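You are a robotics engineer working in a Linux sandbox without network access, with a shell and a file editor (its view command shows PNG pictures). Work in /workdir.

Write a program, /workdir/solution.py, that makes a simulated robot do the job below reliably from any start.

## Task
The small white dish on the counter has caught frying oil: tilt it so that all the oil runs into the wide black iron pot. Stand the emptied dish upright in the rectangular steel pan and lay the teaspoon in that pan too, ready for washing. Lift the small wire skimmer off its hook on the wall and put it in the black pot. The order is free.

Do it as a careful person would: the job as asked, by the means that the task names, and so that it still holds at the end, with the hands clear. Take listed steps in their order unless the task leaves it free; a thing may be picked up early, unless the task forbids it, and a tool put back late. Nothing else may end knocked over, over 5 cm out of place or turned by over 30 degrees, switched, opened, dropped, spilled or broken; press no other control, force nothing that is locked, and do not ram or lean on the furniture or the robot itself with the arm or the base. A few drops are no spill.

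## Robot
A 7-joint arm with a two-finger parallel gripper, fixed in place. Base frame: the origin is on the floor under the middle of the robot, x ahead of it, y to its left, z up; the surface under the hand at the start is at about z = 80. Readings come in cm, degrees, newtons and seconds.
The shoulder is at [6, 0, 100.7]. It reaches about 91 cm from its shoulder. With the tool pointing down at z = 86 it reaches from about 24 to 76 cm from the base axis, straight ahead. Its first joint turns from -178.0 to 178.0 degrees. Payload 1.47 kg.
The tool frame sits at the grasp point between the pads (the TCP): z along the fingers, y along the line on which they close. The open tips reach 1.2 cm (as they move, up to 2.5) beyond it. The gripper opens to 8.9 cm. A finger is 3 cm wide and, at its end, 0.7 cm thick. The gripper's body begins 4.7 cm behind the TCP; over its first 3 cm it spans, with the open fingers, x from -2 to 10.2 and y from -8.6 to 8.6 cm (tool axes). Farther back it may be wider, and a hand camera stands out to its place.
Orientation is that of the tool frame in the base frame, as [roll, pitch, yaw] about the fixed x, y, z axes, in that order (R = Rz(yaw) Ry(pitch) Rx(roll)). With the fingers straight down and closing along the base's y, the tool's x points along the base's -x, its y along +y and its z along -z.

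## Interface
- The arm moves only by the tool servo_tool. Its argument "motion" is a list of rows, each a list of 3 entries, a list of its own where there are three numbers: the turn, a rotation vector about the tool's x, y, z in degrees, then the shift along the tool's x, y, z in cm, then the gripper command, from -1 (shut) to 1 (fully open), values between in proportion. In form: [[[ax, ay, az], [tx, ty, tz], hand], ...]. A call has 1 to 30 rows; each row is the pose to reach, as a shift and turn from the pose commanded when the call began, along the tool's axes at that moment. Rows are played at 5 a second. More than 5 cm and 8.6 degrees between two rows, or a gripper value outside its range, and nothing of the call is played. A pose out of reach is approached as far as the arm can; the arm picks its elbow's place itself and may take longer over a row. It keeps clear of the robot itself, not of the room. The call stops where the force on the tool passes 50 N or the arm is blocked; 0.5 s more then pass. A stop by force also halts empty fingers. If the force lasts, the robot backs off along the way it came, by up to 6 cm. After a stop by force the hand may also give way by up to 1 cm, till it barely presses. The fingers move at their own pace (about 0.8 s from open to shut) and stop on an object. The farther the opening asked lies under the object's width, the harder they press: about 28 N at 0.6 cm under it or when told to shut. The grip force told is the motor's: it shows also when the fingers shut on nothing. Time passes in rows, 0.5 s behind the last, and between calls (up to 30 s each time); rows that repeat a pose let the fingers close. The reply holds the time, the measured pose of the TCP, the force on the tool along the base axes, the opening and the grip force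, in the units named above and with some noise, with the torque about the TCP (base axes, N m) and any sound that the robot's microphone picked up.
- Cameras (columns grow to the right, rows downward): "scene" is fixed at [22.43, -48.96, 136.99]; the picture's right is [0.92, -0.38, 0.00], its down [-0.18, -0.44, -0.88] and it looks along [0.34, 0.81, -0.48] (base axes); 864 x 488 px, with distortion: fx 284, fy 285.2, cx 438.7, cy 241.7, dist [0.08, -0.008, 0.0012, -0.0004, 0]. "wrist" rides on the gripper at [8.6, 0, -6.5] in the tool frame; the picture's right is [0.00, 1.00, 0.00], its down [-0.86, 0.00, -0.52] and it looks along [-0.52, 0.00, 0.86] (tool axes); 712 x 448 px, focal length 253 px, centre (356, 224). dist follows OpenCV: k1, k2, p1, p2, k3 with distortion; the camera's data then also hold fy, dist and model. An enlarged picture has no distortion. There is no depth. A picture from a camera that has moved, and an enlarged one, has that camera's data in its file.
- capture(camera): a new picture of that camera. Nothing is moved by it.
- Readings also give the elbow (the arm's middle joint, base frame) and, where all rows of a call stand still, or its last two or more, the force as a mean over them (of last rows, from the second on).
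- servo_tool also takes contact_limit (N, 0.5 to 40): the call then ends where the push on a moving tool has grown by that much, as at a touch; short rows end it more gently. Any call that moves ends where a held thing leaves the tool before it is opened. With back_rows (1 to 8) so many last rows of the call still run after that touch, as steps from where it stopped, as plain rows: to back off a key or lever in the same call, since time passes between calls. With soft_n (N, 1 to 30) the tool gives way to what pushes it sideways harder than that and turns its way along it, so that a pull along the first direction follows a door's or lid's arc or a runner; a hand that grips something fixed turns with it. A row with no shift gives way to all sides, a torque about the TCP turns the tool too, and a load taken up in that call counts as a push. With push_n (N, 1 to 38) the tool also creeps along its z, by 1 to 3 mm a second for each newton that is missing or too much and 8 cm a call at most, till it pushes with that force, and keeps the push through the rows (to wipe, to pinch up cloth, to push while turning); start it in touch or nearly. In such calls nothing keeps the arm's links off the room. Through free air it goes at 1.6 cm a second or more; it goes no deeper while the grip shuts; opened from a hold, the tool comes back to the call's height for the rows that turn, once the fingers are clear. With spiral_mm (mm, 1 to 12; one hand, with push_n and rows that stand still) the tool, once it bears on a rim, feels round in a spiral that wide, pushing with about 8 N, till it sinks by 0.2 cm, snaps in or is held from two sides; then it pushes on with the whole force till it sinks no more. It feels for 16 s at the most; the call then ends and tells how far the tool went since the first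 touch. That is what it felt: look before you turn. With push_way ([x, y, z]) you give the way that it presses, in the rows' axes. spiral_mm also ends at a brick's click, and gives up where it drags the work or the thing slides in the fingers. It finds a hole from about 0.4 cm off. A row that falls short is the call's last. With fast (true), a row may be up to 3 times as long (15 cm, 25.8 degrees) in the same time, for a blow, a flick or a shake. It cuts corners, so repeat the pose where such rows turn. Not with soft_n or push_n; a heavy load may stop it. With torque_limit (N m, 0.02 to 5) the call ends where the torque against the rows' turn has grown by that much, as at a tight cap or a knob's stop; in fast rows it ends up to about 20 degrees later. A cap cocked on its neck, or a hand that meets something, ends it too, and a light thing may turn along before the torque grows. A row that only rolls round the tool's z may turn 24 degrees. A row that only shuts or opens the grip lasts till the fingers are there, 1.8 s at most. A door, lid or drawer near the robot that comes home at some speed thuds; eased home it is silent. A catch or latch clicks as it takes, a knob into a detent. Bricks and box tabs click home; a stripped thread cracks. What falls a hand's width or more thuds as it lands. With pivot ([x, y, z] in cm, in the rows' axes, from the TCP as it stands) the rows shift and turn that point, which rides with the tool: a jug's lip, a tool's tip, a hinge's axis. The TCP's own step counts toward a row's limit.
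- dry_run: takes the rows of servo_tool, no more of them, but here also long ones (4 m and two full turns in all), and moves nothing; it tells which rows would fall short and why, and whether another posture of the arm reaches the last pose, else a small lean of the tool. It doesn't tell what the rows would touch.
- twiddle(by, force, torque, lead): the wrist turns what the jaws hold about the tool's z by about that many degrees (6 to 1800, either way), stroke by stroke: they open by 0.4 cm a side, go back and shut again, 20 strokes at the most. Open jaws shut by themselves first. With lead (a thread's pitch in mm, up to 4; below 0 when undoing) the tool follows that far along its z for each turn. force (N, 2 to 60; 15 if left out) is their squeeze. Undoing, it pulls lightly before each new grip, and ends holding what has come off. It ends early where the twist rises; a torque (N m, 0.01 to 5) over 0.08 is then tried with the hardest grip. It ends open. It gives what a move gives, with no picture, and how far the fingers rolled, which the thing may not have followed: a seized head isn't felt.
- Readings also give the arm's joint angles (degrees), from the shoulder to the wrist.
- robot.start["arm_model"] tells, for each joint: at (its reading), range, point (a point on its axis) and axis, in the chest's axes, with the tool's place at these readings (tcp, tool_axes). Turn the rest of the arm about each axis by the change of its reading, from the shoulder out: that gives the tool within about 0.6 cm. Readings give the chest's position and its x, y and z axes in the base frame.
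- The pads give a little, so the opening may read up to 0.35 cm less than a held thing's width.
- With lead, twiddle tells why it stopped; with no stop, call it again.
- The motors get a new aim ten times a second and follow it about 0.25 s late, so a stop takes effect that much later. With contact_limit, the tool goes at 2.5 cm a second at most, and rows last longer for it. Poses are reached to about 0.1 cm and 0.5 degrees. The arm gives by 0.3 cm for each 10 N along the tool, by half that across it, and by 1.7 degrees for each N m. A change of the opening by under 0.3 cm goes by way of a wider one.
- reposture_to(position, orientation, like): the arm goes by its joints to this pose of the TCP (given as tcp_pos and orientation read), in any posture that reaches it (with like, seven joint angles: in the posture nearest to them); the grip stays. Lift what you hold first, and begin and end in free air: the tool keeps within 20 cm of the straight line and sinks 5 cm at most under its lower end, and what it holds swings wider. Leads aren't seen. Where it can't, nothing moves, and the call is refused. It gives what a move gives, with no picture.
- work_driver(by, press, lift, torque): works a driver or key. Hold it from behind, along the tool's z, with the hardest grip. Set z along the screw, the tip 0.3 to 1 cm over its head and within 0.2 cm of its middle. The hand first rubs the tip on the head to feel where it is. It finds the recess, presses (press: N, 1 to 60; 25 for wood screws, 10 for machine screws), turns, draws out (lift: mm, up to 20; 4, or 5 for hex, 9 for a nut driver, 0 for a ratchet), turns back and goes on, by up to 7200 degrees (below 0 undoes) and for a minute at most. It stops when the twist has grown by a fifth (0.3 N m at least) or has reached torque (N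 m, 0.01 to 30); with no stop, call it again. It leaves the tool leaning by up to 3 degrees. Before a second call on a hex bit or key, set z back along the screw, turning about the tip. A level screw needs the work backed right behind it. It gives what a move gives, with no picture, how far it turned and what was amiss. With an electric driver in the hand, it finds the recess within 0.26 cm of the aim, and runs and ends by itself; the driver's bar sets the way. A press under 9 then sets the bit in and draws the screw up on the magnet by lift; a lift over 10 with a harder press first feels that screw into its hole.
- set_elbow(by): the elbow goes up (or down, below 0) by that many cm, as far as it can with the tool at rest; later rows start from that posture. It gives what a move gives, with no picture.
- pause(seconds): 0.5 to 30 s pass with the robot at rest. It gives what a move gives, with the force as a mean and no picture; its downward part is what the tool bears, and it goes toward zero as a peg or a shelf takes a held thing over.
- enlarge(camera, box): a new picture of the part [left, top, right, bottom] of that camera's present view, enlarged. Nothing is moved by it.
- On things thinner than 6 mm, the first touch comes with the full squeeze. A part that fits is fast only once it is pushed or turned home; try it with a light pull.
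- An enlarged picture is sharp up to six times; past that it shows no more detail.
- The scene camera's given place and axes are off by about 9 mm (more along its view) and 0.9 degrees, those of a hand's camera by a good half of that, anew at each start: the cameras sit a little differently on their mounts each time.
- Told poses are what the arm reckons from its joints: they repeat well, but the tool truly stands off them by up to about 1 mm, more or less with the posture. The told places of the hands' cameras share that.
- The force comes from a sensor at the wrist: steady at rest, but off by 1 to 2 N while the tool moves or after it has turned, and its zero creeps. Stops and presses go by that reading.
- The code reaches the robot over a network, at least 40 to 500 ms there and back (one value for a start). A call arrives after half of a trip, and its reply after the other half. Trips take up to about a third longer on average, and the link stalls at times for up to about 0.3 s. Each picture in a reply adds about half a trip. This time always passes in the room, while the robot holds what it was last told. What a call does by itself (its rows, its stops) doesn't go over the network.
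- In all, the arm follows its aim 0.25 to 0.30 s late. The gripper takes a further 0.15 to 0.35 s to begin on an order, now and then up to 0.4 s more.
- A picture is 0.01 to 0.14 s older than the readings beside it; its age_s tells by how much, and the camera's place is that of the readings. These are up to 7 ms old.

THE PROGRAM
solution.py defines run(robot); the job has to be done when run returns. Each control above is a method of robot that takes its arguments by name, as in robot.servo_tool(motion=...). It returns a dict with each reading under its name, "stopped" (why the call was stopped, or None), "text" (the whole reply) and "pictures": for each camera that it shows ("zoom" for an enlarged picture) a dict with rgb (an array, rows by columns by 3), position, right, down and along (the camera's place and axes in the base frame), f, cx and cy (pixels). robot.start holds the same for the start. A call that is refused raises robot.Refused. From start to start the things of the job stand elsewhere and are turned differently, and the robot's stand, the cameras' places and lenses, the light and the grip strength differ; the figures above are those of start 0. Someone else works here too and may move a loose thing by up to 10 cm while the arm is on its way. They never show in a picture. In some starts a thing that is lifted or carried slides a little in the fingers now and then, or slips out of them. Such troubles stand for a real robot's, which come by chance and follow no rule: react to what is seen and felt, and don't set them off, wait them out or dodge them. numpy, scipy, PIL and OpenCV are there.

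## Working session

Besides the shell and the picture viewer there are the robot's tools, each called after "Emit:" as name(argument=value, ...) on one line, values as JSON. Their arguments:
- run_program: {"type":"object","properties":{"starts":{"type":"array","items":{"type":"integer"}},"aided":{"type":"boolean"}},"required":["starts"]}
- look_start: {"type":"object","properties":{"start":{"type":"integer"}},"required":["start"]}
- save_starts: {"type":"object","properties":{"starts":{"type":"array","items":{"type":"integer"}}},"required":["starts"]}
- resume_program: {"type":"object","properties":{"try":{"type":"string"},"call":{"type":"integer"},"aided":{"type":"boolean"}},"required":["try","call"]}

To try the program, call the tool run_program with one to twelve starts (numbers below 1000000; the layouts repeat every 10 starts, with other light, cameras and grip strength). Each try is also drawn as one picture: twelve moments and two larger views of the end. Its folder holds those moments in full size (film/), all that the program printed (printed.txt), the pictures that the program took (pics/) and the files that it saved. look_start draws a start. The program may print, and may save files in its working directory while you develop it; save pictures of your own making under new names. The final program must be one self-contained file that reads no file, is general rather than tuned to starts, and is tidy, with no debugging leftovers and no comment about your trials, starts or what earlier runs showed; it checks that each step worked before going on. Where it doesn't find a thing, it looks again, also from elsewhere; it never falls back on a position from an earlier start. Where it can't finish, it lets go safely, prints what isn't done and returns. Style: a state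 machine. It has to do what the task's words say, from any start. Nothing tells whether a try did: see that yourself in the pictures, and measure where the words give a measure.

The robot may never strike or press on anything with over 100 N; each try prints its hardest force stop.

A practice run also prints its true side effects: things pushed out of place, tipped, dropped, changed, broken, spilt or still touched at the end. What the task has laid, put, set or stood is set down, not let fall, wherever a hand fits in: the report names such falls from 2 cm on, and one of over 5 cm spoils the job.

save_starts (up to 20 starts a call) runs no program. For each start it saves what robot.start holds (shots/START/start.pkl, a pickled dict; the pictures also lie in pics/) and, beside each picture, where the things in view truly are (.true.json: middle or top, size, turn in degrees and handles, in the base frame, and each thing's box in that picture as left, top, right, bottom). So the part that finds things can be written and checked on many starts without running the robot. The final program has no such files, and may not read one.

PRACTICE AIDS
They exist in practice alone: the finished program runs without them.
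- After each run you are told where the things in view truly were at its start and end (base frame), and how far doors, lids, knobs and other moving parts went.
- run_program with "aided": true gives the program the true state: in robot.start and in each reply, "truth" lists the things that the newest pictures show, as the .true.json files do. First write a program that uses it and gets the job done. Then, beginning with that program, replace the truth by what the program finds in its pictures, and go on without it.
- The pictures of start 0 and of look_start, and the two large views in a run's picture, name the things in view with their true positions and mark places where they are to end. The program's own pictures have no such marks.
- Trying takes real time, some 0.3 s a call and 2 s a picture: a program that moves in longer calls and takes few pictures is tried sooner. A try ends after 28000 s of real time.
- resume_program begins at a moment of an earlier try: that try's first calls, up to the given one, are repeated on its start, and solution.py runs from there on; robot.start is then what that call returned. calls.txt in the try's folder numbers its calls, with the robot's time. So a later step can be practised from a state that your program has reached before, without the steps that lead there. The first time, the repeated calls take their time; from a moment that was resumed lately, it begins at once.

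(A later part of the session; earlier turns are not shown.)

```bash
cd /workdir && ls -la . dev runs | head -100 && cat dev/p1_head.py
```

```text
.:
total 60
drwxr-xr-x  7 agent agent  4096 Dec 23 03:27 .
drwxr-xr-x 22 root  root   4096 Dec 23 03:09 ..
drwxr-xr-x  2 agent agent  4096 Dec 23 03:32 dev
drwxr-xr-x  2 agent agent  4096 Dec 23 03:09 pics
drwxr-xr-x 23 agent agent  4096 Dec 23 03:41 runs
drwxr-xr-x 22 agent agent  4096 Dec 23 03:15 shots
-rw-r--r--  1 agent agent 30742 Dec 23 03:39 solution.py
drwxr-xr-x  3 agent agent  4096 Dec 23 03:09 start0

dev:
total 76
drwxr-xr-x 2 agent agent  4096 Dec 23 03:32 .
drwxr-xr-x 7 agent agent  4096 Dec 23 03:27 ..
-rw-r--r-- 1 agent agent  1834 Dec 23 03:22 base.py
-rw-r--r-- 1 agent agent  3504 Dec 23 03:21 cal.py
-rw-r--r-- 1 agent agent 11787 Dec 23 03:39 exp1.py
-rw-r--r-- 1 agent agent   176 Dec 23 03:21 fix0.npy
-rw-r--r-- 1 agent agent  1198 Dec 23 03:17 kin.py
-rw-r--r-- 1 agent agent  6536 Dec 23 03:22 lib.py
-rw-r--r-- 1 agent agent   408 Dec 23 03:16 mont.py
-rw-r--r-- 1 agent agent  6393 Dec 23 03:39 p1_head.py
-rw-r--r-- 1 agent agent 12562 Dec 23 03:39 p2_arm.py
-rw-r--r-- 1 agent agent   882 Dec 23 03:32 sh.py

runs:
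total 92
drwxr-xr-x 23 agent agent 4096 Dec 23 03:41 .
drwxr-xr-x  7 agent agent 4096 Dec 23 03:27 ..
drwxr-xr-x  4 agent agent 4096 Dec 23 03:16 002_start0
drwxr-xr-x  4 agent agent 4096 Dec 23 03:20 003_start0
drwxr-xr-x  4 agent agent 4096 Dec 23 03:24 004_start0
drwxr-xr-x  4 agent agent 4096 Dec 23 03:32 005_start0
drwxr-xr-x  4 agent agent 4096 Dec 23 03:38 006_start1
drwxr-xr-x  4 agent agent 4096 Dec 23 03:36 006_start2
drwxr-xr-x  4 agent agent 4096 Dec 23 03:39 006_start5
drwxr-xr-x  4 agent agent 4096 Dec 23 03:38 006_start6
drwxr-xr-x  4 agent agent 4096 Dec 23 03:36 006_start9
drwxr-xr-x  4 agent agent 4096 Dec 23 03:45 007_start10
drwxr-xr-x  4 agent agent 4096 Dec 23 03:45 007_start11
drwxr-xr-x  4 agent agent 4096 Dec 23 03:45 007_start12
drwxr-xr-x  4 agent agent 4096 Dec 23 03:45 007_start13
drwxr-xr-x  4 agent agent 4096 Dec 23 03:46 007_start14
drwxr-xr-x  4 agent agent 4096 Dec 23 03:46 007_start15
drwxr-xr-x  4 agent agent 4096 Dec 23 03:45 007_start16
drwxr-xr-x  4 agent agent 4096 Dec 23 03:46 007_start19
drwxr-xr-x  4 agent agent 4096 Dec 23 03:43 007_start3
drwxr-xr-x  4 agent agent 4096 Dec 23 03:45 007_start4
drwxr-xr-x  4 agent agent 4096 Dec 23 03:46 007_start7
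drwxr-xr-x  4 agent agent 4096 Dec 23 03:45 007_start8
"""Kitchen job: pour the dish's oil into the pot, put dish and teaspoon in the steel pan,
and move the wire skimmer from its hook into the pot.

Lengths are in cm and angles in degrees, in the base frame unless said otherwise.
A pose of the hand is [x, y, z, heading, lean]: the heading is the compass direction of the
hand's camera side, and the lean swings the fingers from straight down toward that direction.
A place of a thing is [x, y, z, yaw], with z at its foot.
"""
import itertools

import cv2
import numpy as np
from scipy.optimize import least_squares
from scipy.spatial.transform import Rotation

COUNTER_Z = 80.0
TRAVEL_Z = COUNTER_Z + 23
UP = np.array([0.0, 0.0, 1.0])
SHOULDER = np.array([6.0, 0.0, 100.7])

FULL_OPENING = 8.9
CAMERA_IN_TOOL = np.array([8.6, 0.0, -6.4])
CAMERA_PITCH = 31.2

DISH_RADIUS, DISH_HEIGHT = 4.25, 3.0
POT_RADIUS, POT_HEIGHT = 14.0, 9.6
PAN_HALF, PAN_CORNER, PAN_FLANGE, PAN_HEIGHT = np.array([13.2, 8.05]), 3.6, 1.5, 4.0
SPOON_HALF_LENGTH = 7.0
SKIMMER_LENGTH, SKIMMER_RING = 23.4, 4.9
SHELF_DEPTH, SHELF_LENGTH, SHELF_HEIGHT = 28.0, 60.0, 16.2
COUNTER_FRONT, COUNTER_END = -35.3, -31.3


class StepFailed(Exception):
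    """A step did not work out; the state machine decides what to do next."""


class Slipped(StepFailed):
    """The held thing has left the fingers."""


# ---------------------------------------------------------------- geometry

def unit(vectors):
    return vectors / np.linalg.norm(vectors, axis=-1, keepdims=True)


def direction(angle):
    return np.array([np.cos(np.radians(angle)), np.sin(np.radians(angle)), 0.0])


def bearing(vector):
    return np.degrees(np.arctan2(vector[1], vector[0]))


def wrapped(angle):
    return (angle + 180) % 360 - 180


def yaw_matrix(angle):
    return np.column_stack([direction(angle), direction(angle + 90), UP])


def from_place(place, points):
    return np.asarray(points, float) @ yaw_matrix(place[3]).T + place[:3]


def to_place(place, points):
    return (np.asarray(points, float) - place[:3]) @ yaw_matrix(place[3])


def make_pose(position, heading, lean):
    return np.array([*position, heading, lean], float)


def home_pose(azimuth):
    return make_pose(SHOULDER + 32 * direction(azimuth) + 21 * UP, azimuth, 0)


def shifted(pose, shift):
    return make_pose(pose[:3] + shift, *pose[3:])


def at_height(pose, z):
    return shifted(pose, (z - pose[2]) * UP)


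def tool_axes(pose):
    ahead, lean = direction(pose[3]), np.radians(pose[4])
    return np.column_stack([ahead * np.cos(lean) + UP * np.sin(lean), direction(pose[3] - 90),
                            ahead * np.sin(lean) - UP * np.cos(lean)])


def from_tool(pose, points):
    return np.asarray(points, float) @ tool_axes(pose).T + pose[:3]


def to_tool(pose, points):
    return (np.asarray(points, float) - pose[:3]) @ tool_axes(pose)


def pose_putting(point_in_tool, target, heading, lean):
    """The pose with that heading and lean which brings a point of the tool to the target."""
    pose = make_pose(target, heading, lean)
    return shifted(pose, -tool_axes(pose) @ point_in_tool)


def steps_between(start, end, shift, turn):
    return max(np.linalg.norm(end[:3] - start[:3]) / shift, np.linalg.norm(end[3:] - start[3:]) / turn)


def subdivided(route, shift, turn):
    """The poses after the route's first one, in steps of at most that shift and turn."""
    poses = []
    for start, end in itertools.pairwise(route):
        count = int(np.ceil(steps_between(start, end, shift, turn)))
        poses += list(np.linspace(start, end, count + 1)[1:])
    return poses or [route[-1]]


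def box_distance(points, low, high):
    """Signed distance of points from a box, in any number of dimensions."""
    outside = np.maximum(np.asarray(low) - points, points - np.asarray(high))
    return np.linalg.norm(np.maximum(outside, 0), axis=-1) + np.minimum(outside.max(axis=-1), 0)


def wall_distance(radial, height, inner_foot, inner_top, outer, top):
    """Signed distance from a vessel's wall, given in its cross-section, with a sloping inner face."""
    slope = np.arctan2(inner_top - inner_foot, top)
    inner = (inner_foot - radial) * np.cos(slope) + height * np.sin(slope)
    return np.maximum(inner, box_distance(np.stack([radial, height], -1), [inner_foot, -5], [outer, top]))


def segment_distance(points, start, end):
    share = np.clip((points - start) @ (end - start) / np.sum((end - start) ** 2), 0, 1)
    return np.linalg.norm(points - start - share[:, None] * (end - start), axis=1)


def block(near, far, spacing=1.3):
    """Points on the skin of a tapered block between two rectangles (x0, x1, y0, y1, z)."""
    near, far = np.array(near, float), np.array(far, float)
    spans = max(near[1] - near[0], far[1] - far[0]), max(near[3] - near[2], far[3] - far[2]), np.abs(far - near).max()
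    grid = np.array(list(itertools.product(*(np.linspace(0, 1, int(span / spacing) + 2) for span in spans))))
    u, v, w = grid[((grid == 0) | (grid == 1)).any(axis=1)].T
    x0, x1, y0, y1, z = (near + w[:, None] * (far - near)).T
    return np.column_stack([x0 + u * (x1 - x0), y0 + v * (y1 - y0), z])


def tip_reach(opening):
    """How far the finger tips stand beyond the TCP."""
    return np.interp(opening, [0, 2.2, 4.4, 6.7, 8.0, 8.9], [2.4, 2.45, 2.3, 1.87, 1.48, 1.15])


def hand_skin(opening):
    """Points on fingers, body and camera of the hand, in the tool frame."""
    pad, tip = opening / 2, tip_reach(opening)
    finger = np.vstack([block((-1.5, 1.5, pad, pad + 0.7, tip), (-1.5, 1.5, pad, pad + 1.4, tip - 1.2)),
                        block((-1.5, 1.5, pad, pad + 1.4, tip - 2.2), (-1.5, 1.5, pad, pad + 1.4, tip - 4.2)),
                        block((-1.3, 1.3, pad, pad + 2.0, tip - 5.0), (-1, 1, pad, pad + 4.2, tip - 8.2))])
    return np.vstack([finger, finger * [1, -1, 1],
                      block((-2.2, 2.2, -5.2, 5.2, -5.2), (-3.8, 3.8, -4.6, 4.6, -15.5), 2),
                      block((-3.8, 3.8, -4.2, 4.2, -17), (-3.8, 3.8, -4.2, 4.2, -24), 2.6),
                      block((-6, -3, -1.7, 1.7, -8.3), (-6, -3, -1.7, 1.7, -12.7)),
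                      block((9.9, 10.2, -1.3, 1.3, -6.2), (7.3, 11.1, -1.3, 1.3, -8.2)),
                      block((7.3, 11.1, -1.3, 1.3, -8.5), (3, 4.2, -0.7, 0.7, -13.2))])


def circle(radius, count):
    return np.array([radius * direction(angle) for angle in np.arange(count) * 360 / count])
```

```bash
cd /workdir && cat dev/p2_arm.py
```

```text
# ---------------------------------------------------------------- the arm

class Kinematics:
    """The arm's joints, to foresee the postures it takes along a route."""

    def __init__(self, start):
        model, chest = start["arm_model"], np.array(start["chest position"])
        self.reference = np.array(model["at"])
        self.low, self.high = np.array(model["range"]).T
        self.points = np.array(model["point"]) + chest
        self.axes = unit(np.array(model["axis"]))
        self.tcp = np.array(model["tcp"]) + chest
        self.tool = np.array(model["tool_axes"]).T
        self.shoulder = self.points[0]

    def forward(self, joints):
        """TCP, tool axes, and each joint's point and axis."""
        turns = Rotation.from_rotvec(self.axes * (joints - self.reference)[:, None], degrees=True).as_matrix()
        rotation, shift, points, axes = np.eye(3), np.zeros(3), [], []
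        for point, axis, turn in zip(self.points, self.axes, turns):
            points.append(rotation @ point + shift)
            axes.append(rotation @ axis)
            shift = shift + rotation @ (point - turn @ point)
            rotation = rotation @ turn
        return rotation @ self.tcp + shift, rotation @ self.tool, np.array(points), np.array(axes)

    def solve(self, joints, pose, rounds=12):
        """The joints that reach the pose with the least change, or None."""
        wanted = tool_axes(pose)
        for _ in range(rounds):
            tcp, tool, points, axes = self.forward(joints)
            error = np.r_[(pose[:3] - tcp) / 30, Rotation.from_matrix(wanted @ tool.T).as_rotvec()]
            if np.linalg.norm(error) < 0.003:
                return joints
            jacobian = np.vstack([np.cross(axes, tcp - points).T / 30, axes.T])
            step = np.degrees(jacobian.T @ np.linalg.solve(jacobian @ jacobian.T + 1e-4 * np.eye(6), error))
            joints = joints + step * min(1, 12 / np.abs(step).max())
        return None

    def slack(self, joints):
        """Degrees left to the nearest end of a joint."""
        return min((joints - self.low).min(), (self.high - joints).min())


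class Arm:
    """Moves the hand along routes of poses and keeps track of the commanded pose."""

    def __init__(self, robot):
        self.robot = robot
        self.reading = robot.start
        self.opening = FULL_OPENING
        self.held_width = None
        self.pose = self.measured_pose(home_pose(0))

    @property
    def joints(self):
        return np.array(self.reading["joint angles"])

    def measured_pose(self, near):
        axes = Rotation.from_euler("xyz", self.reading["orientation"], degrees=True).as_matrix()
        heading = near[3] + wrapped(bearing(axes[:, 1]) + 90 - near[3])
        return make_pose(self.reading["tcp_pos"], heading, np.degrees(np.arctan2(axes[2, 0], -axes[2, 2])))

    def rows(self, poses):
        axes, rows, turn = tool_axes(self.pose), [], np.zeros(3)
        for pose in poses:
            before, turn = turn, Rotation.from_matrix(axes.T @ tool_axes(pose)).as_rotvec(degrees=True)
            if np.linalg.norm(turn - before) > 180:
                turn = turn - 360 * unit(turn)
            rows.append([turn.tolist(), to_tool(self.pose, pose[:3]).tolist(), 2 * self.opening / FULL_OPENING - 1])
        return rows

    def can_follow(self, route):
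        return "would fall short" not in self.robot.dry_run(motion=self.rows(subdivided([self.pose, *route], 20, 20)[:30]))

    def take_home_posture(self, azimuth):
        """Elbow up and wrist in the middle of its range. The hand has to be high in free air."""
        home = home_pose(azimuth)
        self.reading = self.robot.reposture_to(position=home[:3].tolist(), orientation=[180, 0, float(azimuth)],
                                               like=[float(azimuth), -22, 0, 96, 0, 106, 0])
        self.pose = self.measured_pose(home)
        if steps_between(self.pose, home, 0.5, 2) > 1:
            raise StepFailed("the arm did not reach its home posture")
        self.pose = home

    def play(self, poses, **options):
        """One call. Returns whether it ran to its end."""
        self.reading = self.robot.servo_tool(motion=self.rows(poses), **options)
        finished = not self.reading["stopped"] and "out of reach" not in self.reading["text"]
        if finished:
            self.pose = poses[-1]
        else:
            way = [self.pose, *subdivided([self.pose, *poses], 0.05, 0.2)]
            nearest = min(way, key=lambda pose: steps_between(pose, self.measured_pose(pose), 1, 6))
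            measured = self.measured_pose(nearest)
            self.pose = nearest if steps_between(nearest, measured, 0.4, 1) < 1 else measured
        if self.held_width and self.reading["gripper_width"] < self.held_width / 3:
            self.held_width = None
            raise Slipped("it has slipped out of the fingers")
        return finished

    def move(self, *route, speed=18.0, turn_rate=38.0):
        """Follows the route, easing in and out, at up to that many cm and degrees a second."""
        route = np.array([self.pose, *route])
        lengths = [steps_between(a, b, speed / 5, turn_rate / 5) + 1e-6 for a, b in itertools.pairwise(route)]
        marks = np.r_[0, np.cumsum(lengths)]
        calls = int(np.ceil(marks[-1] / 26))
        count = int(np.ceil(marks[-1] / calls)) + 3
        pace = np.minimum(np.minimum(np.arange(count) + 1, count - np.arange(count)), 4)
        for call in range(calls):
            times = (call + np.cumsum(pace) / pace.sum()) * marks[-1] / calls
            if not self.play(np.column_stack([np.interp(times, marks, part) for part in route.T])):
                raise StepFailed(f"a move was cut short ({self.reading['text'].splitlines()[-1]})")

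    def feel(self, pose, speed=2.5, force=3.0):
        """Goes straight to the pose but stops at a touch. Returns whether there was one."""
        poses = subdivided([self.pose, pose], speed / 5, 2)
        return not all(self.play(poses[first:first + 30], contact_limit=force) for first in range(0, len(poses), 30))

    def set_opening(self, opening):
        self.held_width = None
        if opening != self.opening:
            self.opening = opening
            self.play([self.pose])

    def grip(self, least, most):
        """Shuts the fingers, which have to stop on something of that width."""
        self.set_opening(0.0)
        width = self.reading["gripper_width"]
        if not least <= width <= most:
            raise StepFailed(f"the fingers shut to {width} cm")
        self.held_width = width


# ---------------------------------------------------------------- keeping clear

# Boxes in the kitchen's frame: its origin is on the counter under the shelf's front corner on the
# fryers' side, x runs toward the wall and y along the shelf.
FIXTURES = {
    "shelf": ((0, 0, SHELF_HEIGHT - 1.5), (SHELF_DEPTH, SHELF_LENGTH, SHELF_HEIGHT)),
    "near leg": ((0.3, 0.3, 0), (2.7, 2.7, SHELF_HEIGHT)),
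    "far leg": ((0.3, SHELF_LENGTH - 2.7, 0), (2.7, SHELF_LENGTH - 0.3, SHELF_HEIGHT)),
    "things on the shelf": ((10, 18, SHELF_HEIGHT), (SHELF_DEPTH, SHELF_LENGTH, SHELF_HEIGHT + 12)),
    "wall under the window": ((SHELF_DEPTH - 1, -200, -80), (99, 200, 33)),
    "wall beside the window": ((SHELF_DEPTH - 1, 16, -80), (99, 200, 200)),
    "window": ((SHELF_DEPTH + 3.3, -200, -80), (99, 200, 200)),
    "hood": ((12, -200, 74), (99, 30, 200)),
    "supply box": ((20, -60, 0), (99, -7, 16)),
    "fryer backs": ((11, -200, 0), (99, COUNTER_END, 14)),
    "fryer covers": ((COUNTER_FRONT, -200, -80), (99, COUNTER_END, 2)),
    "fryer handles": ((-21, -200, 0), (-12, COUNTER_END - 10, 6.5)),
}


class Planner:
    """Knows where everything was last seen and picks routes that keep the arm clear of it."""

    def __init__(self, arm, kinematics, places, clutter):
        self.arm, self.kinematics, self.places, self.clutter = arm, kinematics, places, clutter

    def distances(self, points, ignore=()):
        """Each point's distance from the nearest obstacle."""
        local = to_place(self.places["kitchen"], points)
        low, high = local.min(axis=0) - 10, local.max(axis=0) + 10
        found = [box_distance(local, *box) for box in FIXTURES.values() if (box[0] < high).all() and (low < box[1]).all()]
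        found.append(local[:, 2] + (99 if "counter" in ignore else 1.5))
        for x, y, radius, height in self.clutter:
            section = np.column_stack([np.hypot(points[:, 0] - x, points[:, 1] - y), local[:, 2]])
            found.append(box_distance(section, [-radius, -5], [radius, height]))
        for name in {"dish", "pot", "pan"} & set(self.places) - set(ignore):
            local = to_place(self.places[name], points)
            radial, height = np.hypot(local[:, 0], local[:, 1]), local[:, 2]
            if name == "dish":
                found.append(box_distance(np.column_stack([radial, height]), [-9, -5], [DISH_RADIUS, DISH_HEIGHT]))
            elif name == "pot":
                found.append(wall_distance(radial, height, 10.5, POT_RADIUS - 0.5, POT_RADIUS, POT_HEIGHT))
            else:
                radial = box_distance(local[:, :2], PAN_CORNER - PAN_HALF, PAN_HALF - PAN_CORNER) - PAN_CORNER
                found.append(wall_distance(radial, height, -2.6, -PAN_FLANGE, 0, PAN_HEIGHT))
        return np.min(found, axis=0)

    def clearance(self, poses, skin, ignore=()):
        return self.distances(np.vstack([from_tool(pose, skin) for pose in poses]), ignore).min()

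    def azimuth(self, point):
        return bearing(point[:3] - self.kinematics.shoulder)

    def heading_near(self, point, heading):
        """The heading, in the winding that the wrist can take at that point."""
        return self.azimuth(point) + wrapped(heading - self.azimuth(point))

    def strain(self, pose):
        """A small cost for poses that twist the wrist far or fold or stretch the arm."""
        twist = abs(pose[3] - self.azimuth(pose))
        wrist = np.linalg.norm(from_tool(pose, [0, 0, -24.7]) - self.kinematics.shoulder)
        return twist / 900 + max(twist - 120, 0) / 100 + max(30 - wrist, wrist - 64, 0) / 6

    def way_to(self, pose):
        """Up to the travel height, across, and down to the pose."""
        start = self.arm.pose
        return [at_height(start, max(start[2], TRAVEL_Z)), at_height(pose, max(pose[2], TRAVEL_Z)), pose]

    def effort(self, route, skin, ignore):
        """A cost for swinging joints fast or near their ends; endless where the arm can't follow or would touch."""
        poses = subdivided([self.arm.pose, *route], 2.5, 7)
        margin = min(0.2, self.clearance([self.arm.pose], skin, ignore) - 0.1)
        if any(self.clearance([pose], skin, ignore) < margin for pose in reversed(poses)):
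            return np.inf
        joints, shoulder = self.arm.joints, self.kinematics.shoulder
        least_slack = min(6, self.kinematics.slack(joints) - 0.5)
        effort = 0.0
        for pose in poses:
            before, joints = joints, self.kinematics.solve(joints, pose)
            if joints is None or self.kinematics.slack(joints) < least_slack:
                return np.inf
            elbow, wrist = self.kinematics.forward(joints)[2][3:5]
            links = np.vstack([np.linspace(elbow, wrist, 8), from_tool(pose, [0, 0, -26])])
            hand = from_tool(pose, skin[::4])
            if (self.distances(links).min() < 8
                    or segment_distance(hand, shoulder - 30 * UP, shoulder).min() < 9
                    or segment_distance(hand, shoulder, elbow).min() < 9):
                return np.inf
            effort = max(effort, (np.abs(joints - before).max() - 14) / 30, (20 - self.kinematics.slack(joints)) / 30)
        return effort

    def choose(self, options, skin, ignore=(), purpose="move"):
        """Of (cost, route) options, the cheapest that the arm can follow: the way to its start, and the route."""
        rated = []
        for cost, route in sorted(options, key=lambda option: option[0])[:80]:
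            if len(rated) >= 12 or sum(total < cost for total, _, _ in rated) >= 3:
                break
            way = self.way_to(route[0])
            total = cost + self.effort([*way, *route], skin, ignore)
            if total < np.inf:
                rated.append((total, way, route))
        for _, way, route in sorted(rated, key=lambda option: option[0]):
            if self.arm.can_follow([*way, *route]):
                return way, route
        raise StepFailed(f"there is no clear way to {purpose}")
```

```bash
cd /workdir && cat dev/exp1.py; cat dev/sh.py dev/mont.py
```

```text
import pickle,time; T0=time.time()
np.set_printoptions(precision=2,suppress=True,linewidth=170)
NAMES={'dip dish':'dish','iron pot':'pot','steel pan':'pan','teaspoon':'spoon','small skimmer':'skimmer','skimmer':'big'}
class Log:
    def __init__(s,robot): s.r=robot; s.start=robot.start; s.Refused=robot.Refused; s.n=0; s.prev={}; s.truth=robot.start.get('truth'); s.arm=None; s.held=None; s.rel=None
    def __getattr__(s,name):
        def call(**kw):
            r=getattr(s.r,name)(**kw); s.n+=1
            if name=='dry_run' and (s.n<14 or 'short' in r['text']): print(r['text'][:150])
            if r.get('stopped') or 'sound' in r['text'] or 'heard' in r['text']: print('  #',s.n,name,r['text'].split('\n')[-1][:110],r.get('tcp_pos'),r.get('gripper_width'),[l for l in r['text'].split('\n') if 'sound' in l or 'heard' in l])
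            if r.get('truth'):
                s.truth=r['truth']
                for t in r['truth']:
                    n=NAMES.get(t['name'],t['name']); c=np.array(t['centre'])
                    if n==s.held and 'tcp_pos' in r:
                        R=Rotation.from_euler('xyz',r['orientation'],degrees=True).as_matrix(); rel=R.T@(c-r['tcp_pos'])
                        if s.rel is None or np.linalg.norm(rel-s.rel)>.25: print('  #',s.n,'in hand',n,rel,'tilt',t['tilt'],'at',c,'w',r['gripper_width'],'t',r['time_s']); s.rel=rel
                    elif n!=s.held and n in s.prev and np.linalg.norm(c-s.prev[n])>.25: print('  #',s.n,name,'MOVED',n,s.prev[n],c,t.get('yaw'),t.get('tilt'),'tcp',r.get('tcp_pos'),r.get('time_s'))
                    s.prev[n]=c
            return r
        return call
def run(robot):
    robot=Log(robot); arm=Arm(robot); K=Kinematics(robot.start); places={}; clutter=[]; pl=Planner(arm,K,places,clutter)
    def upd():
        for t in robot.truth:
            if t['name'] in NAMES: places[NAMES[t['name']]]=np.array([*t['centre'][:2],t['foot_top_z'][0],t['yaw']])
    upd(); sk=places['skimmer']; yaw=sk[3]+90
    places['kitchen']=np.r_[from_place(np.r_[sk[:2],80,yaw],[-25.6,-7.5,0]),yaw]
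    clutter.append((*from_place(places['kitchen'],[-26.5,-23.5,0])[:2],3.4,6.5))
    shots=[]
    def snap(tag):
        c=robot.capture(camera='wrist'); upd(); w=dict(c['pictures']['wrist']); w.pop('rgb')
        shots.append(dict(tag=tag,n=robot.n,pic=w,pose=arm.pose.copy(),opening=arm.reading['gripper_width'],places={k:v.copy() for k,v in places.items()},truth=robot.truth)); pickle.dump(shots,open('shots.pkl','wb'))
    def look(name,dist,skin,leans=(15,25),h=3):
        tgt=places[name][:3]+h*UP; opts=[]
        for lean in leans:
            for hd in pl.azimuth(tgt)+np.arange(-150,151,15):
                ray=tool_axes(make_pose(tgt,hd,lean-CAMERA_PITCH+20))[:,2]
                p=pose_putting(CAMERA_IN_TOOL,tgt-dist*ray,hd,lean)
                if pl.clearance([p],skin)>2.5: opts.append((pl.strain(p)+abs(hd-arm.pose[3])/300+max(0,-ray@direction(yaw))*2,[p]))
        way,_=pl.choose(opts,skin); arm.move(*way); snap('look '+name)
    arm.take_home_posture(0); print(arm.joints)
    for off,hd,ln in [((2,-8,0),-75,35),((4,-3,6),-25,65),((4,4,0),25,60),((0,9,5),75,35),((4,0,-4),0,30)]:
        arm.move(pose_putting(CAMERA_IN_TOOL,np.array([38,0,128.])+off,hd,ln)); snap('survey')
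    print(arm.joints)
    # dish
    skin=hand_skin(FULL_OPENING)
    try:
        for attempt in range(3):
            look('dish',28,skin); d=places['dish'].copy(); c=d[:3]+2.7*UP; opts=[]
            for lean,pen in ((30,0),(42,.1),(18,.3),(-20,.4),(-28,.4)):
                for hd in pl.azimuth(c)+np.arange(-170,171,10):
                    g=make_pose(c,hd,lean); e=shifted(g,-2.5*np.sign(lean)*direction(hd)); ab=shifted(e,4*UP); li=shifted(g,4*UP)
                    cl=pl.clearance([g,e,ab],skin,['dish'])
                    if cl<.3: continue
                    for back in (0,6):
                        o=shifted(ab,-back*direction(yaw)+back*.3*UP)
                        cl2=min(cl,pl.clearance(subdivided([ab,o,at_height(o,TRAVEL_Z)],3,9),skin,['dish']))
                        opts.append((pen+pl.strain(g)-min(cl2,2)+back/100,[o,ab,e,g]))
            way,(o,ab,e,g)=pl.choose(opts,skin,['dish']); print('dish grasp',g,pl.clearance([g,e,ab],skin,['dish']))
            arm.move(*way,ab); snap('above dish')
            if np.linalg.norm(places['dish'][:2]-d[:2])<.2: break
            arm.move(o)
        print('touch',arm.feel(e),arm.feel(g),arm.joints); arm.grip(7,8.7); robot.held='dish'; robot.rel=None; print('w',arm.held_width)
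        L=g[4]; sg=np.sign(L); rim=to_tool(g,circle(4.25,14)+d[:3]+3*UP); foot=to_tool(g,circle(2.5,8)+d[:3]); sk2=np.vstack([skin,rim,foot]); lip=to_tool(g,d[:3]+3*UP+4.25*sg*direction(g[3]))
        arm.move(shifted(g,2*UP),ab,o,at_height(o,TRAVEL_Z),speed=6); snap('dish held')
        for attempt in range(3):
            pot=places['pot'].copy(); opts=[]
            for hd in pl.azimuth(pot)+np.arange(-165,166,15):
                for hz in (9,11,13,15):
                    tgt=pot[:3]+hz*UP-2*sg*direction(hd); r=[pose_putting(lip,tgt+max(0,1-t/45)*2*UP,hd,L-sg*t) for t in range(0,91,15)]
                    cl=pl.clearance(r,sk2,['dish'])
                    if cl>1.5: opts.append((hz/10+pl.strain(r[0])+pl.strain(r[-1])-min(cl,3)/5,r))
            way,r=pl.choose(opts,sk2,['dish']); print('pour',r[0],r[-1])
            arm.move(*way[:2],speed=10,turn_rate=25); snap('dish over pot')
            if np.linalg.norm(places['pot'][:2]-pot[:2])<.5: break
        arm.move(r[0],speed=8); arm.move(*r[1:],turn_rate=18); robot.pause(seconds=3); print(arm.joints)
        arm.move(*r[::-1],way[1]); snap('poured')
        for attempt in range(3):
            places.pop('dish'); look('pan',34,sk2,(L,),4); pan=places['pan'].copy(); opts=[]
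            for u in (-6.4,6.4,-5.2,5.2):
                c=from_place(pan,[u,0,3.1])
                for hd in pl.azimuth(c)+np.arange(-170,171,10):
                    g=make_pose(c,hd,L); ab=shifted(g,5.5*UP)
                    for back in (0,6):
                        o=shifted(ab,-back*direction(yaw)+back*.3*UP)
                        cl=pl.clearance([g]+subdivided([g,ab,o,at_height(o,TRAVEL_Z)],3,9),skin,['dish'])
                        opts.append((pl.strain(g)-min(cl,1)-abs(u)*.4+back/100,[o,ab,g]))
            way,(o,ab,g)=pl.choose(opts,skin,['dish']); print('place',g,pl.clearance([g],skin,['dish']))
            arm.move(*way,ab); snap('dish over pan')
            if np.linalg.norm(places['pan'][:2]-pan[:2])<.3: break
            arm.move(o)
        arm.feel(shifted(g,1*UP)); print('touch',arm.feel(shifted(g,-1*UP),speed=1,force=2.5),arm.pose,arm.joints); arm.set_opening(FULL_OPENING); robot.held=None; snap('dish released')
        arm.move(ab,o,speed=5)
    except StepFailed as e: print('FAILED dish',e); robot.held=None; snap('fail'); robot.capture(camera='scene'); arm.held_width or (arm.set_opening(FULL_OPENING), arm.move(at_height(arm.pose,max(TRAVEL_Z,arm.pose[2]))), snap('fail2'))
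    print([t for t in robot.truth if t['name'] in('dip dish','iron pot')])
    try:
        for attempt in range(3):
            look('spoon',28,skin,h=1); sp=places['spoon'].copy(); sk3=hand_skin(3); opts=[]
            for flip in (0,180):
                for lean in (0,20,-20):
                    c=from_place(sp,[.3,0,.15]); hd=pl.heading_near(c,sp[3]+flip); g=pose_putting(np.array([-1.5*np.sign(lean),0,2.45]),c-np.sign(lean)*direction(hd),hd,lean)
                    opts.append((abs(lean)/40+pl.strain(g)-min(2,pl.clearance([g],sk3,['counter'])),[shifted(g,5*UP),g]))
            way,(ab,g)=pl.choose(opts,sk3); print('spoon',g); arm.move(*way); snap('above spoon')
            if np.linalg.norm(places['spoon'][:2]-sp[:2])<.3: break
        arm.set_opening(3); arm.feel(shifted(g,.5*UP)); print(arm.feel(shifted(g,-.6*UP),speed=1,force=2.5),arm.pose); arm.move(shifted(arm.pose,.2*UP)); print(arm.reading['tcp_pos']); g=arm.pose.copy()
        arm.grip(.15,1.2); robot.held='spoon'; robot.rel=None; print('w',arm.held_width); arm.move(shifted(g,7*UP),speed=8); snap('spoon held')
        cen=to_tool(g,sp[:3]); rel=g[3]-sp[3]; sk3=hand_skin(1.8)
        body=np.array([[x,0,0] for x in (-6.6,-5,-3,0,3.6,4.7,6)]); rad=np.array([.45,.45,.4,.3,1.1,1.45,1.0])
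        for attempt in range(3):
            look('pan',34,sk3,h=4); pan=places['pan'].copy(); dl=to_place(pan,places['dish'][:3]); cand=[]
            for u,v,a in itertools.product(np.arange(-4,4.1,.5),np.arange(-3,3.1,.5),range(0,360,8)):
                P=from_place(np.array([u,v,0,a]),body)[:,:2]
                m=min((-box_distance(P,[-10.5,-5.4],[10.5,5.4])-rad).min(),(np.linalg.norm(P-dl[:2],axis=1)-4.25-rad).min())
                if m>.2: cand.append((m,u,v,a))
            opts=[]
            for m,u,v,a in sorted(cand)[::-1][:120]:
                c=from_place(pan,[u,v,.4]); p=pose_putting(cen,c,pl.heading_near(c,pan[3]+a+rel),g[4])
                cl=pl.clearance([shifted(p,h*UP) for h in (0,3,6,9,12)],sk3,['counter'])
                opts.append((pl.strain(p)-min(m,1.2)-min(cl,1.5),[shifted(p,5.5*UP),p]))
            way,(ab,p)=pl.choose(opts,sk3); print('lay',p,max(cand)); arm.move(*way); snap('spoon over pan')
            if np.linalg.norm(places['pan'][:2]-pan[:2])<.3: break
        arm.feel(shifted(p,UP*.6)); print('touch',arm.feel(shifted(p,-UP),speed=1,force=2.5),arm.pose); arm.set_opening(1.8); robot.held=None; arm.move(ab,speed=6); arm.set_opening(FULL_OPENING)
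        look('pan',34,skin,h=4)
    except StepFailed as e: print('FAILED spoon',e); robot.held=None; snap('fail'); robot.capture(camera='scene'); arm.held_width or (arm.set_opening(FULL_OPENING), arm.move(at_height(arm.pose,max(TRAVEL_Z,arm.pose[2]))), snap('fail2'))
    try:
        arm.move(*pl.way_to(home_pose(yaw))); arm.take_home_posture(yaw)
        n=direction(yaw); dw=(from_place(places['kitchen'],[SHELF_DEPTH,0,0])-K.shoulder)@n
        arm.move(pose_putting(CAMERA_IN_TOOL,K.shoulder+n*(dw-38)+36*UP,yaw,105)); snap('wall'); print(arm.joints)
        sk=places['skimmer'].copy(); rod=sk[:3]+13*UP; sk4=hand_skin(4.4); opts=[]
        az=pl.azimuth(rod); arm.move(home_pose(az)); arm.take_home_posture(az); ra=direction(az)
        for lean in (90,98,106):
            g=pose_putting(np.array([0,0,1.0]),rod,az,lean); opts.append((lean/100,[shifted(g,-19*ra),shifted(g,-7*ra),g,shifted(g,1.8*UP),shifted(g,1.8*UP-4.5*n)]))
        way,(far,near,g,up,out)=pl.choose(opts,sk4); print('skimmer',g)
        arm.move(*way); snap('skimmer far'); arm.move(near); snap('skimmer near'); arm.set_opening(4.4); arm.move(g,speed=6); print(arm.joints,arm.reading['tcp_pos']); arm.grip(.4,1.1); robot.held='skimmer'; robot.rel=None
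        cen=to_tool(g,sk[:3]+12*UP)
        arm.move(up,speed=3); print('snag',arm.feel(out)); snap('skimmer held')
        for attempt in range(3):
            pot=places['pot'].copy(); hd=pl.azimuth(pot); p=pose_putting(cen,pot[:3]+.4*direction(hd)+4.5*UP,hd,g[4]-85)
            if attempt==0: arm.move(make_pose(out[:3]-14*ra-8*UP,az,45),at_height(p,112))
            arm.move(at_height(p,TRAVEL_Z)); snap('skimmer over pot')
            if np.linalg.norm(places['pot'][:2]-pot[:2])<.3: break
        arm.move(shifted(p,6*UP)); snap('skimmer low'); print('touch',arm.feel(shifted(p,-2*UP),speed=1.5,force=2),arm.pose-p,arm.joints); arm.set_opening(2.5); robot.held=None
        arm.move(at_height(p,TRAVEL_Z),speed=8); arm.set_opening(FULL_OPENING); look('pot',34,skin,h=9)
    except StepFailed as e: print('FAILED skimmer',e); robot.held=None; snap('fail'); robot.capture(camera='scene'); arm.held_width or (arm.set_opening(FULL_OPENING), arm.move(at_height(arm.pose,max(TRAVEL_Z,arm.pose[2]))), snap('fail2'))
    print('cpu',time.process_time(),'wall',time.time()-T0)
    print(' '*2500)
import sys,pickle,cv2,numpy as np,re,glob,os
sys.path.insert(0,'/workdir/dev')
from lib import show
def shots(d,pat=''):
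    S=pickle.load(open(d+'/shots.pkl','rb')); fs=sorted(f for f in glob.glob(d+'/pics/*.png') if 'scene' not in f)[1:]
    for s,f in zip(S,fs):
        if re.search(pat,s['tag']+' #%d'%s['n']):
            s['pic']['rgb']=np.ascontiguousarray(cv2.imread(f)[...,::-1]); s['run']=d; s['label']=f"{d.rstrip('/').split('_')[-1][5:]} #{s['n']} {s['tag']}"; yield s
if __name__=='__main__':
    if os.path.exists('/tmp/m.png'): os.remove('/tmp/m.png')
    pat=sys.argv[1]; sc=float(sys.argv[2]); nc=int(sys.argv[3]); ims=[]
    for d in sys.argv[4:]:
        for s in shots(d,pat):
            im=cv2.resize(s['pic']['rgb'],None,fx=sc,fy=sc,interpolation=cv2.INTER_AREA)
            cv2.putText(im,s['label'],(3,12),0,.42,(0,255,0)); ims.append(im)
    show(ims,nc)
import sys
from PIL import Image
out=sys.argv[1]; nc=int(sys.argv[2]); sc=float(sys.argv[3]); fs=sys.argv[4:]
ims=[Image.open(f).convert('RGB') for f in fs]
ims=[i.resize((int(i.width*sc),int(i.height*sc)),Image.LANCZOS) for i in ims]
w=max(i.width for i in ims);h=max(i.height for i in ims)
M=Image.new('RGB',(nc*w,-(-len(ims)//nc)*h))
for k,i in enumerate(ims): M.paste(i,((k%nc)*w,(k//nc)*h))
M.save(out)
```

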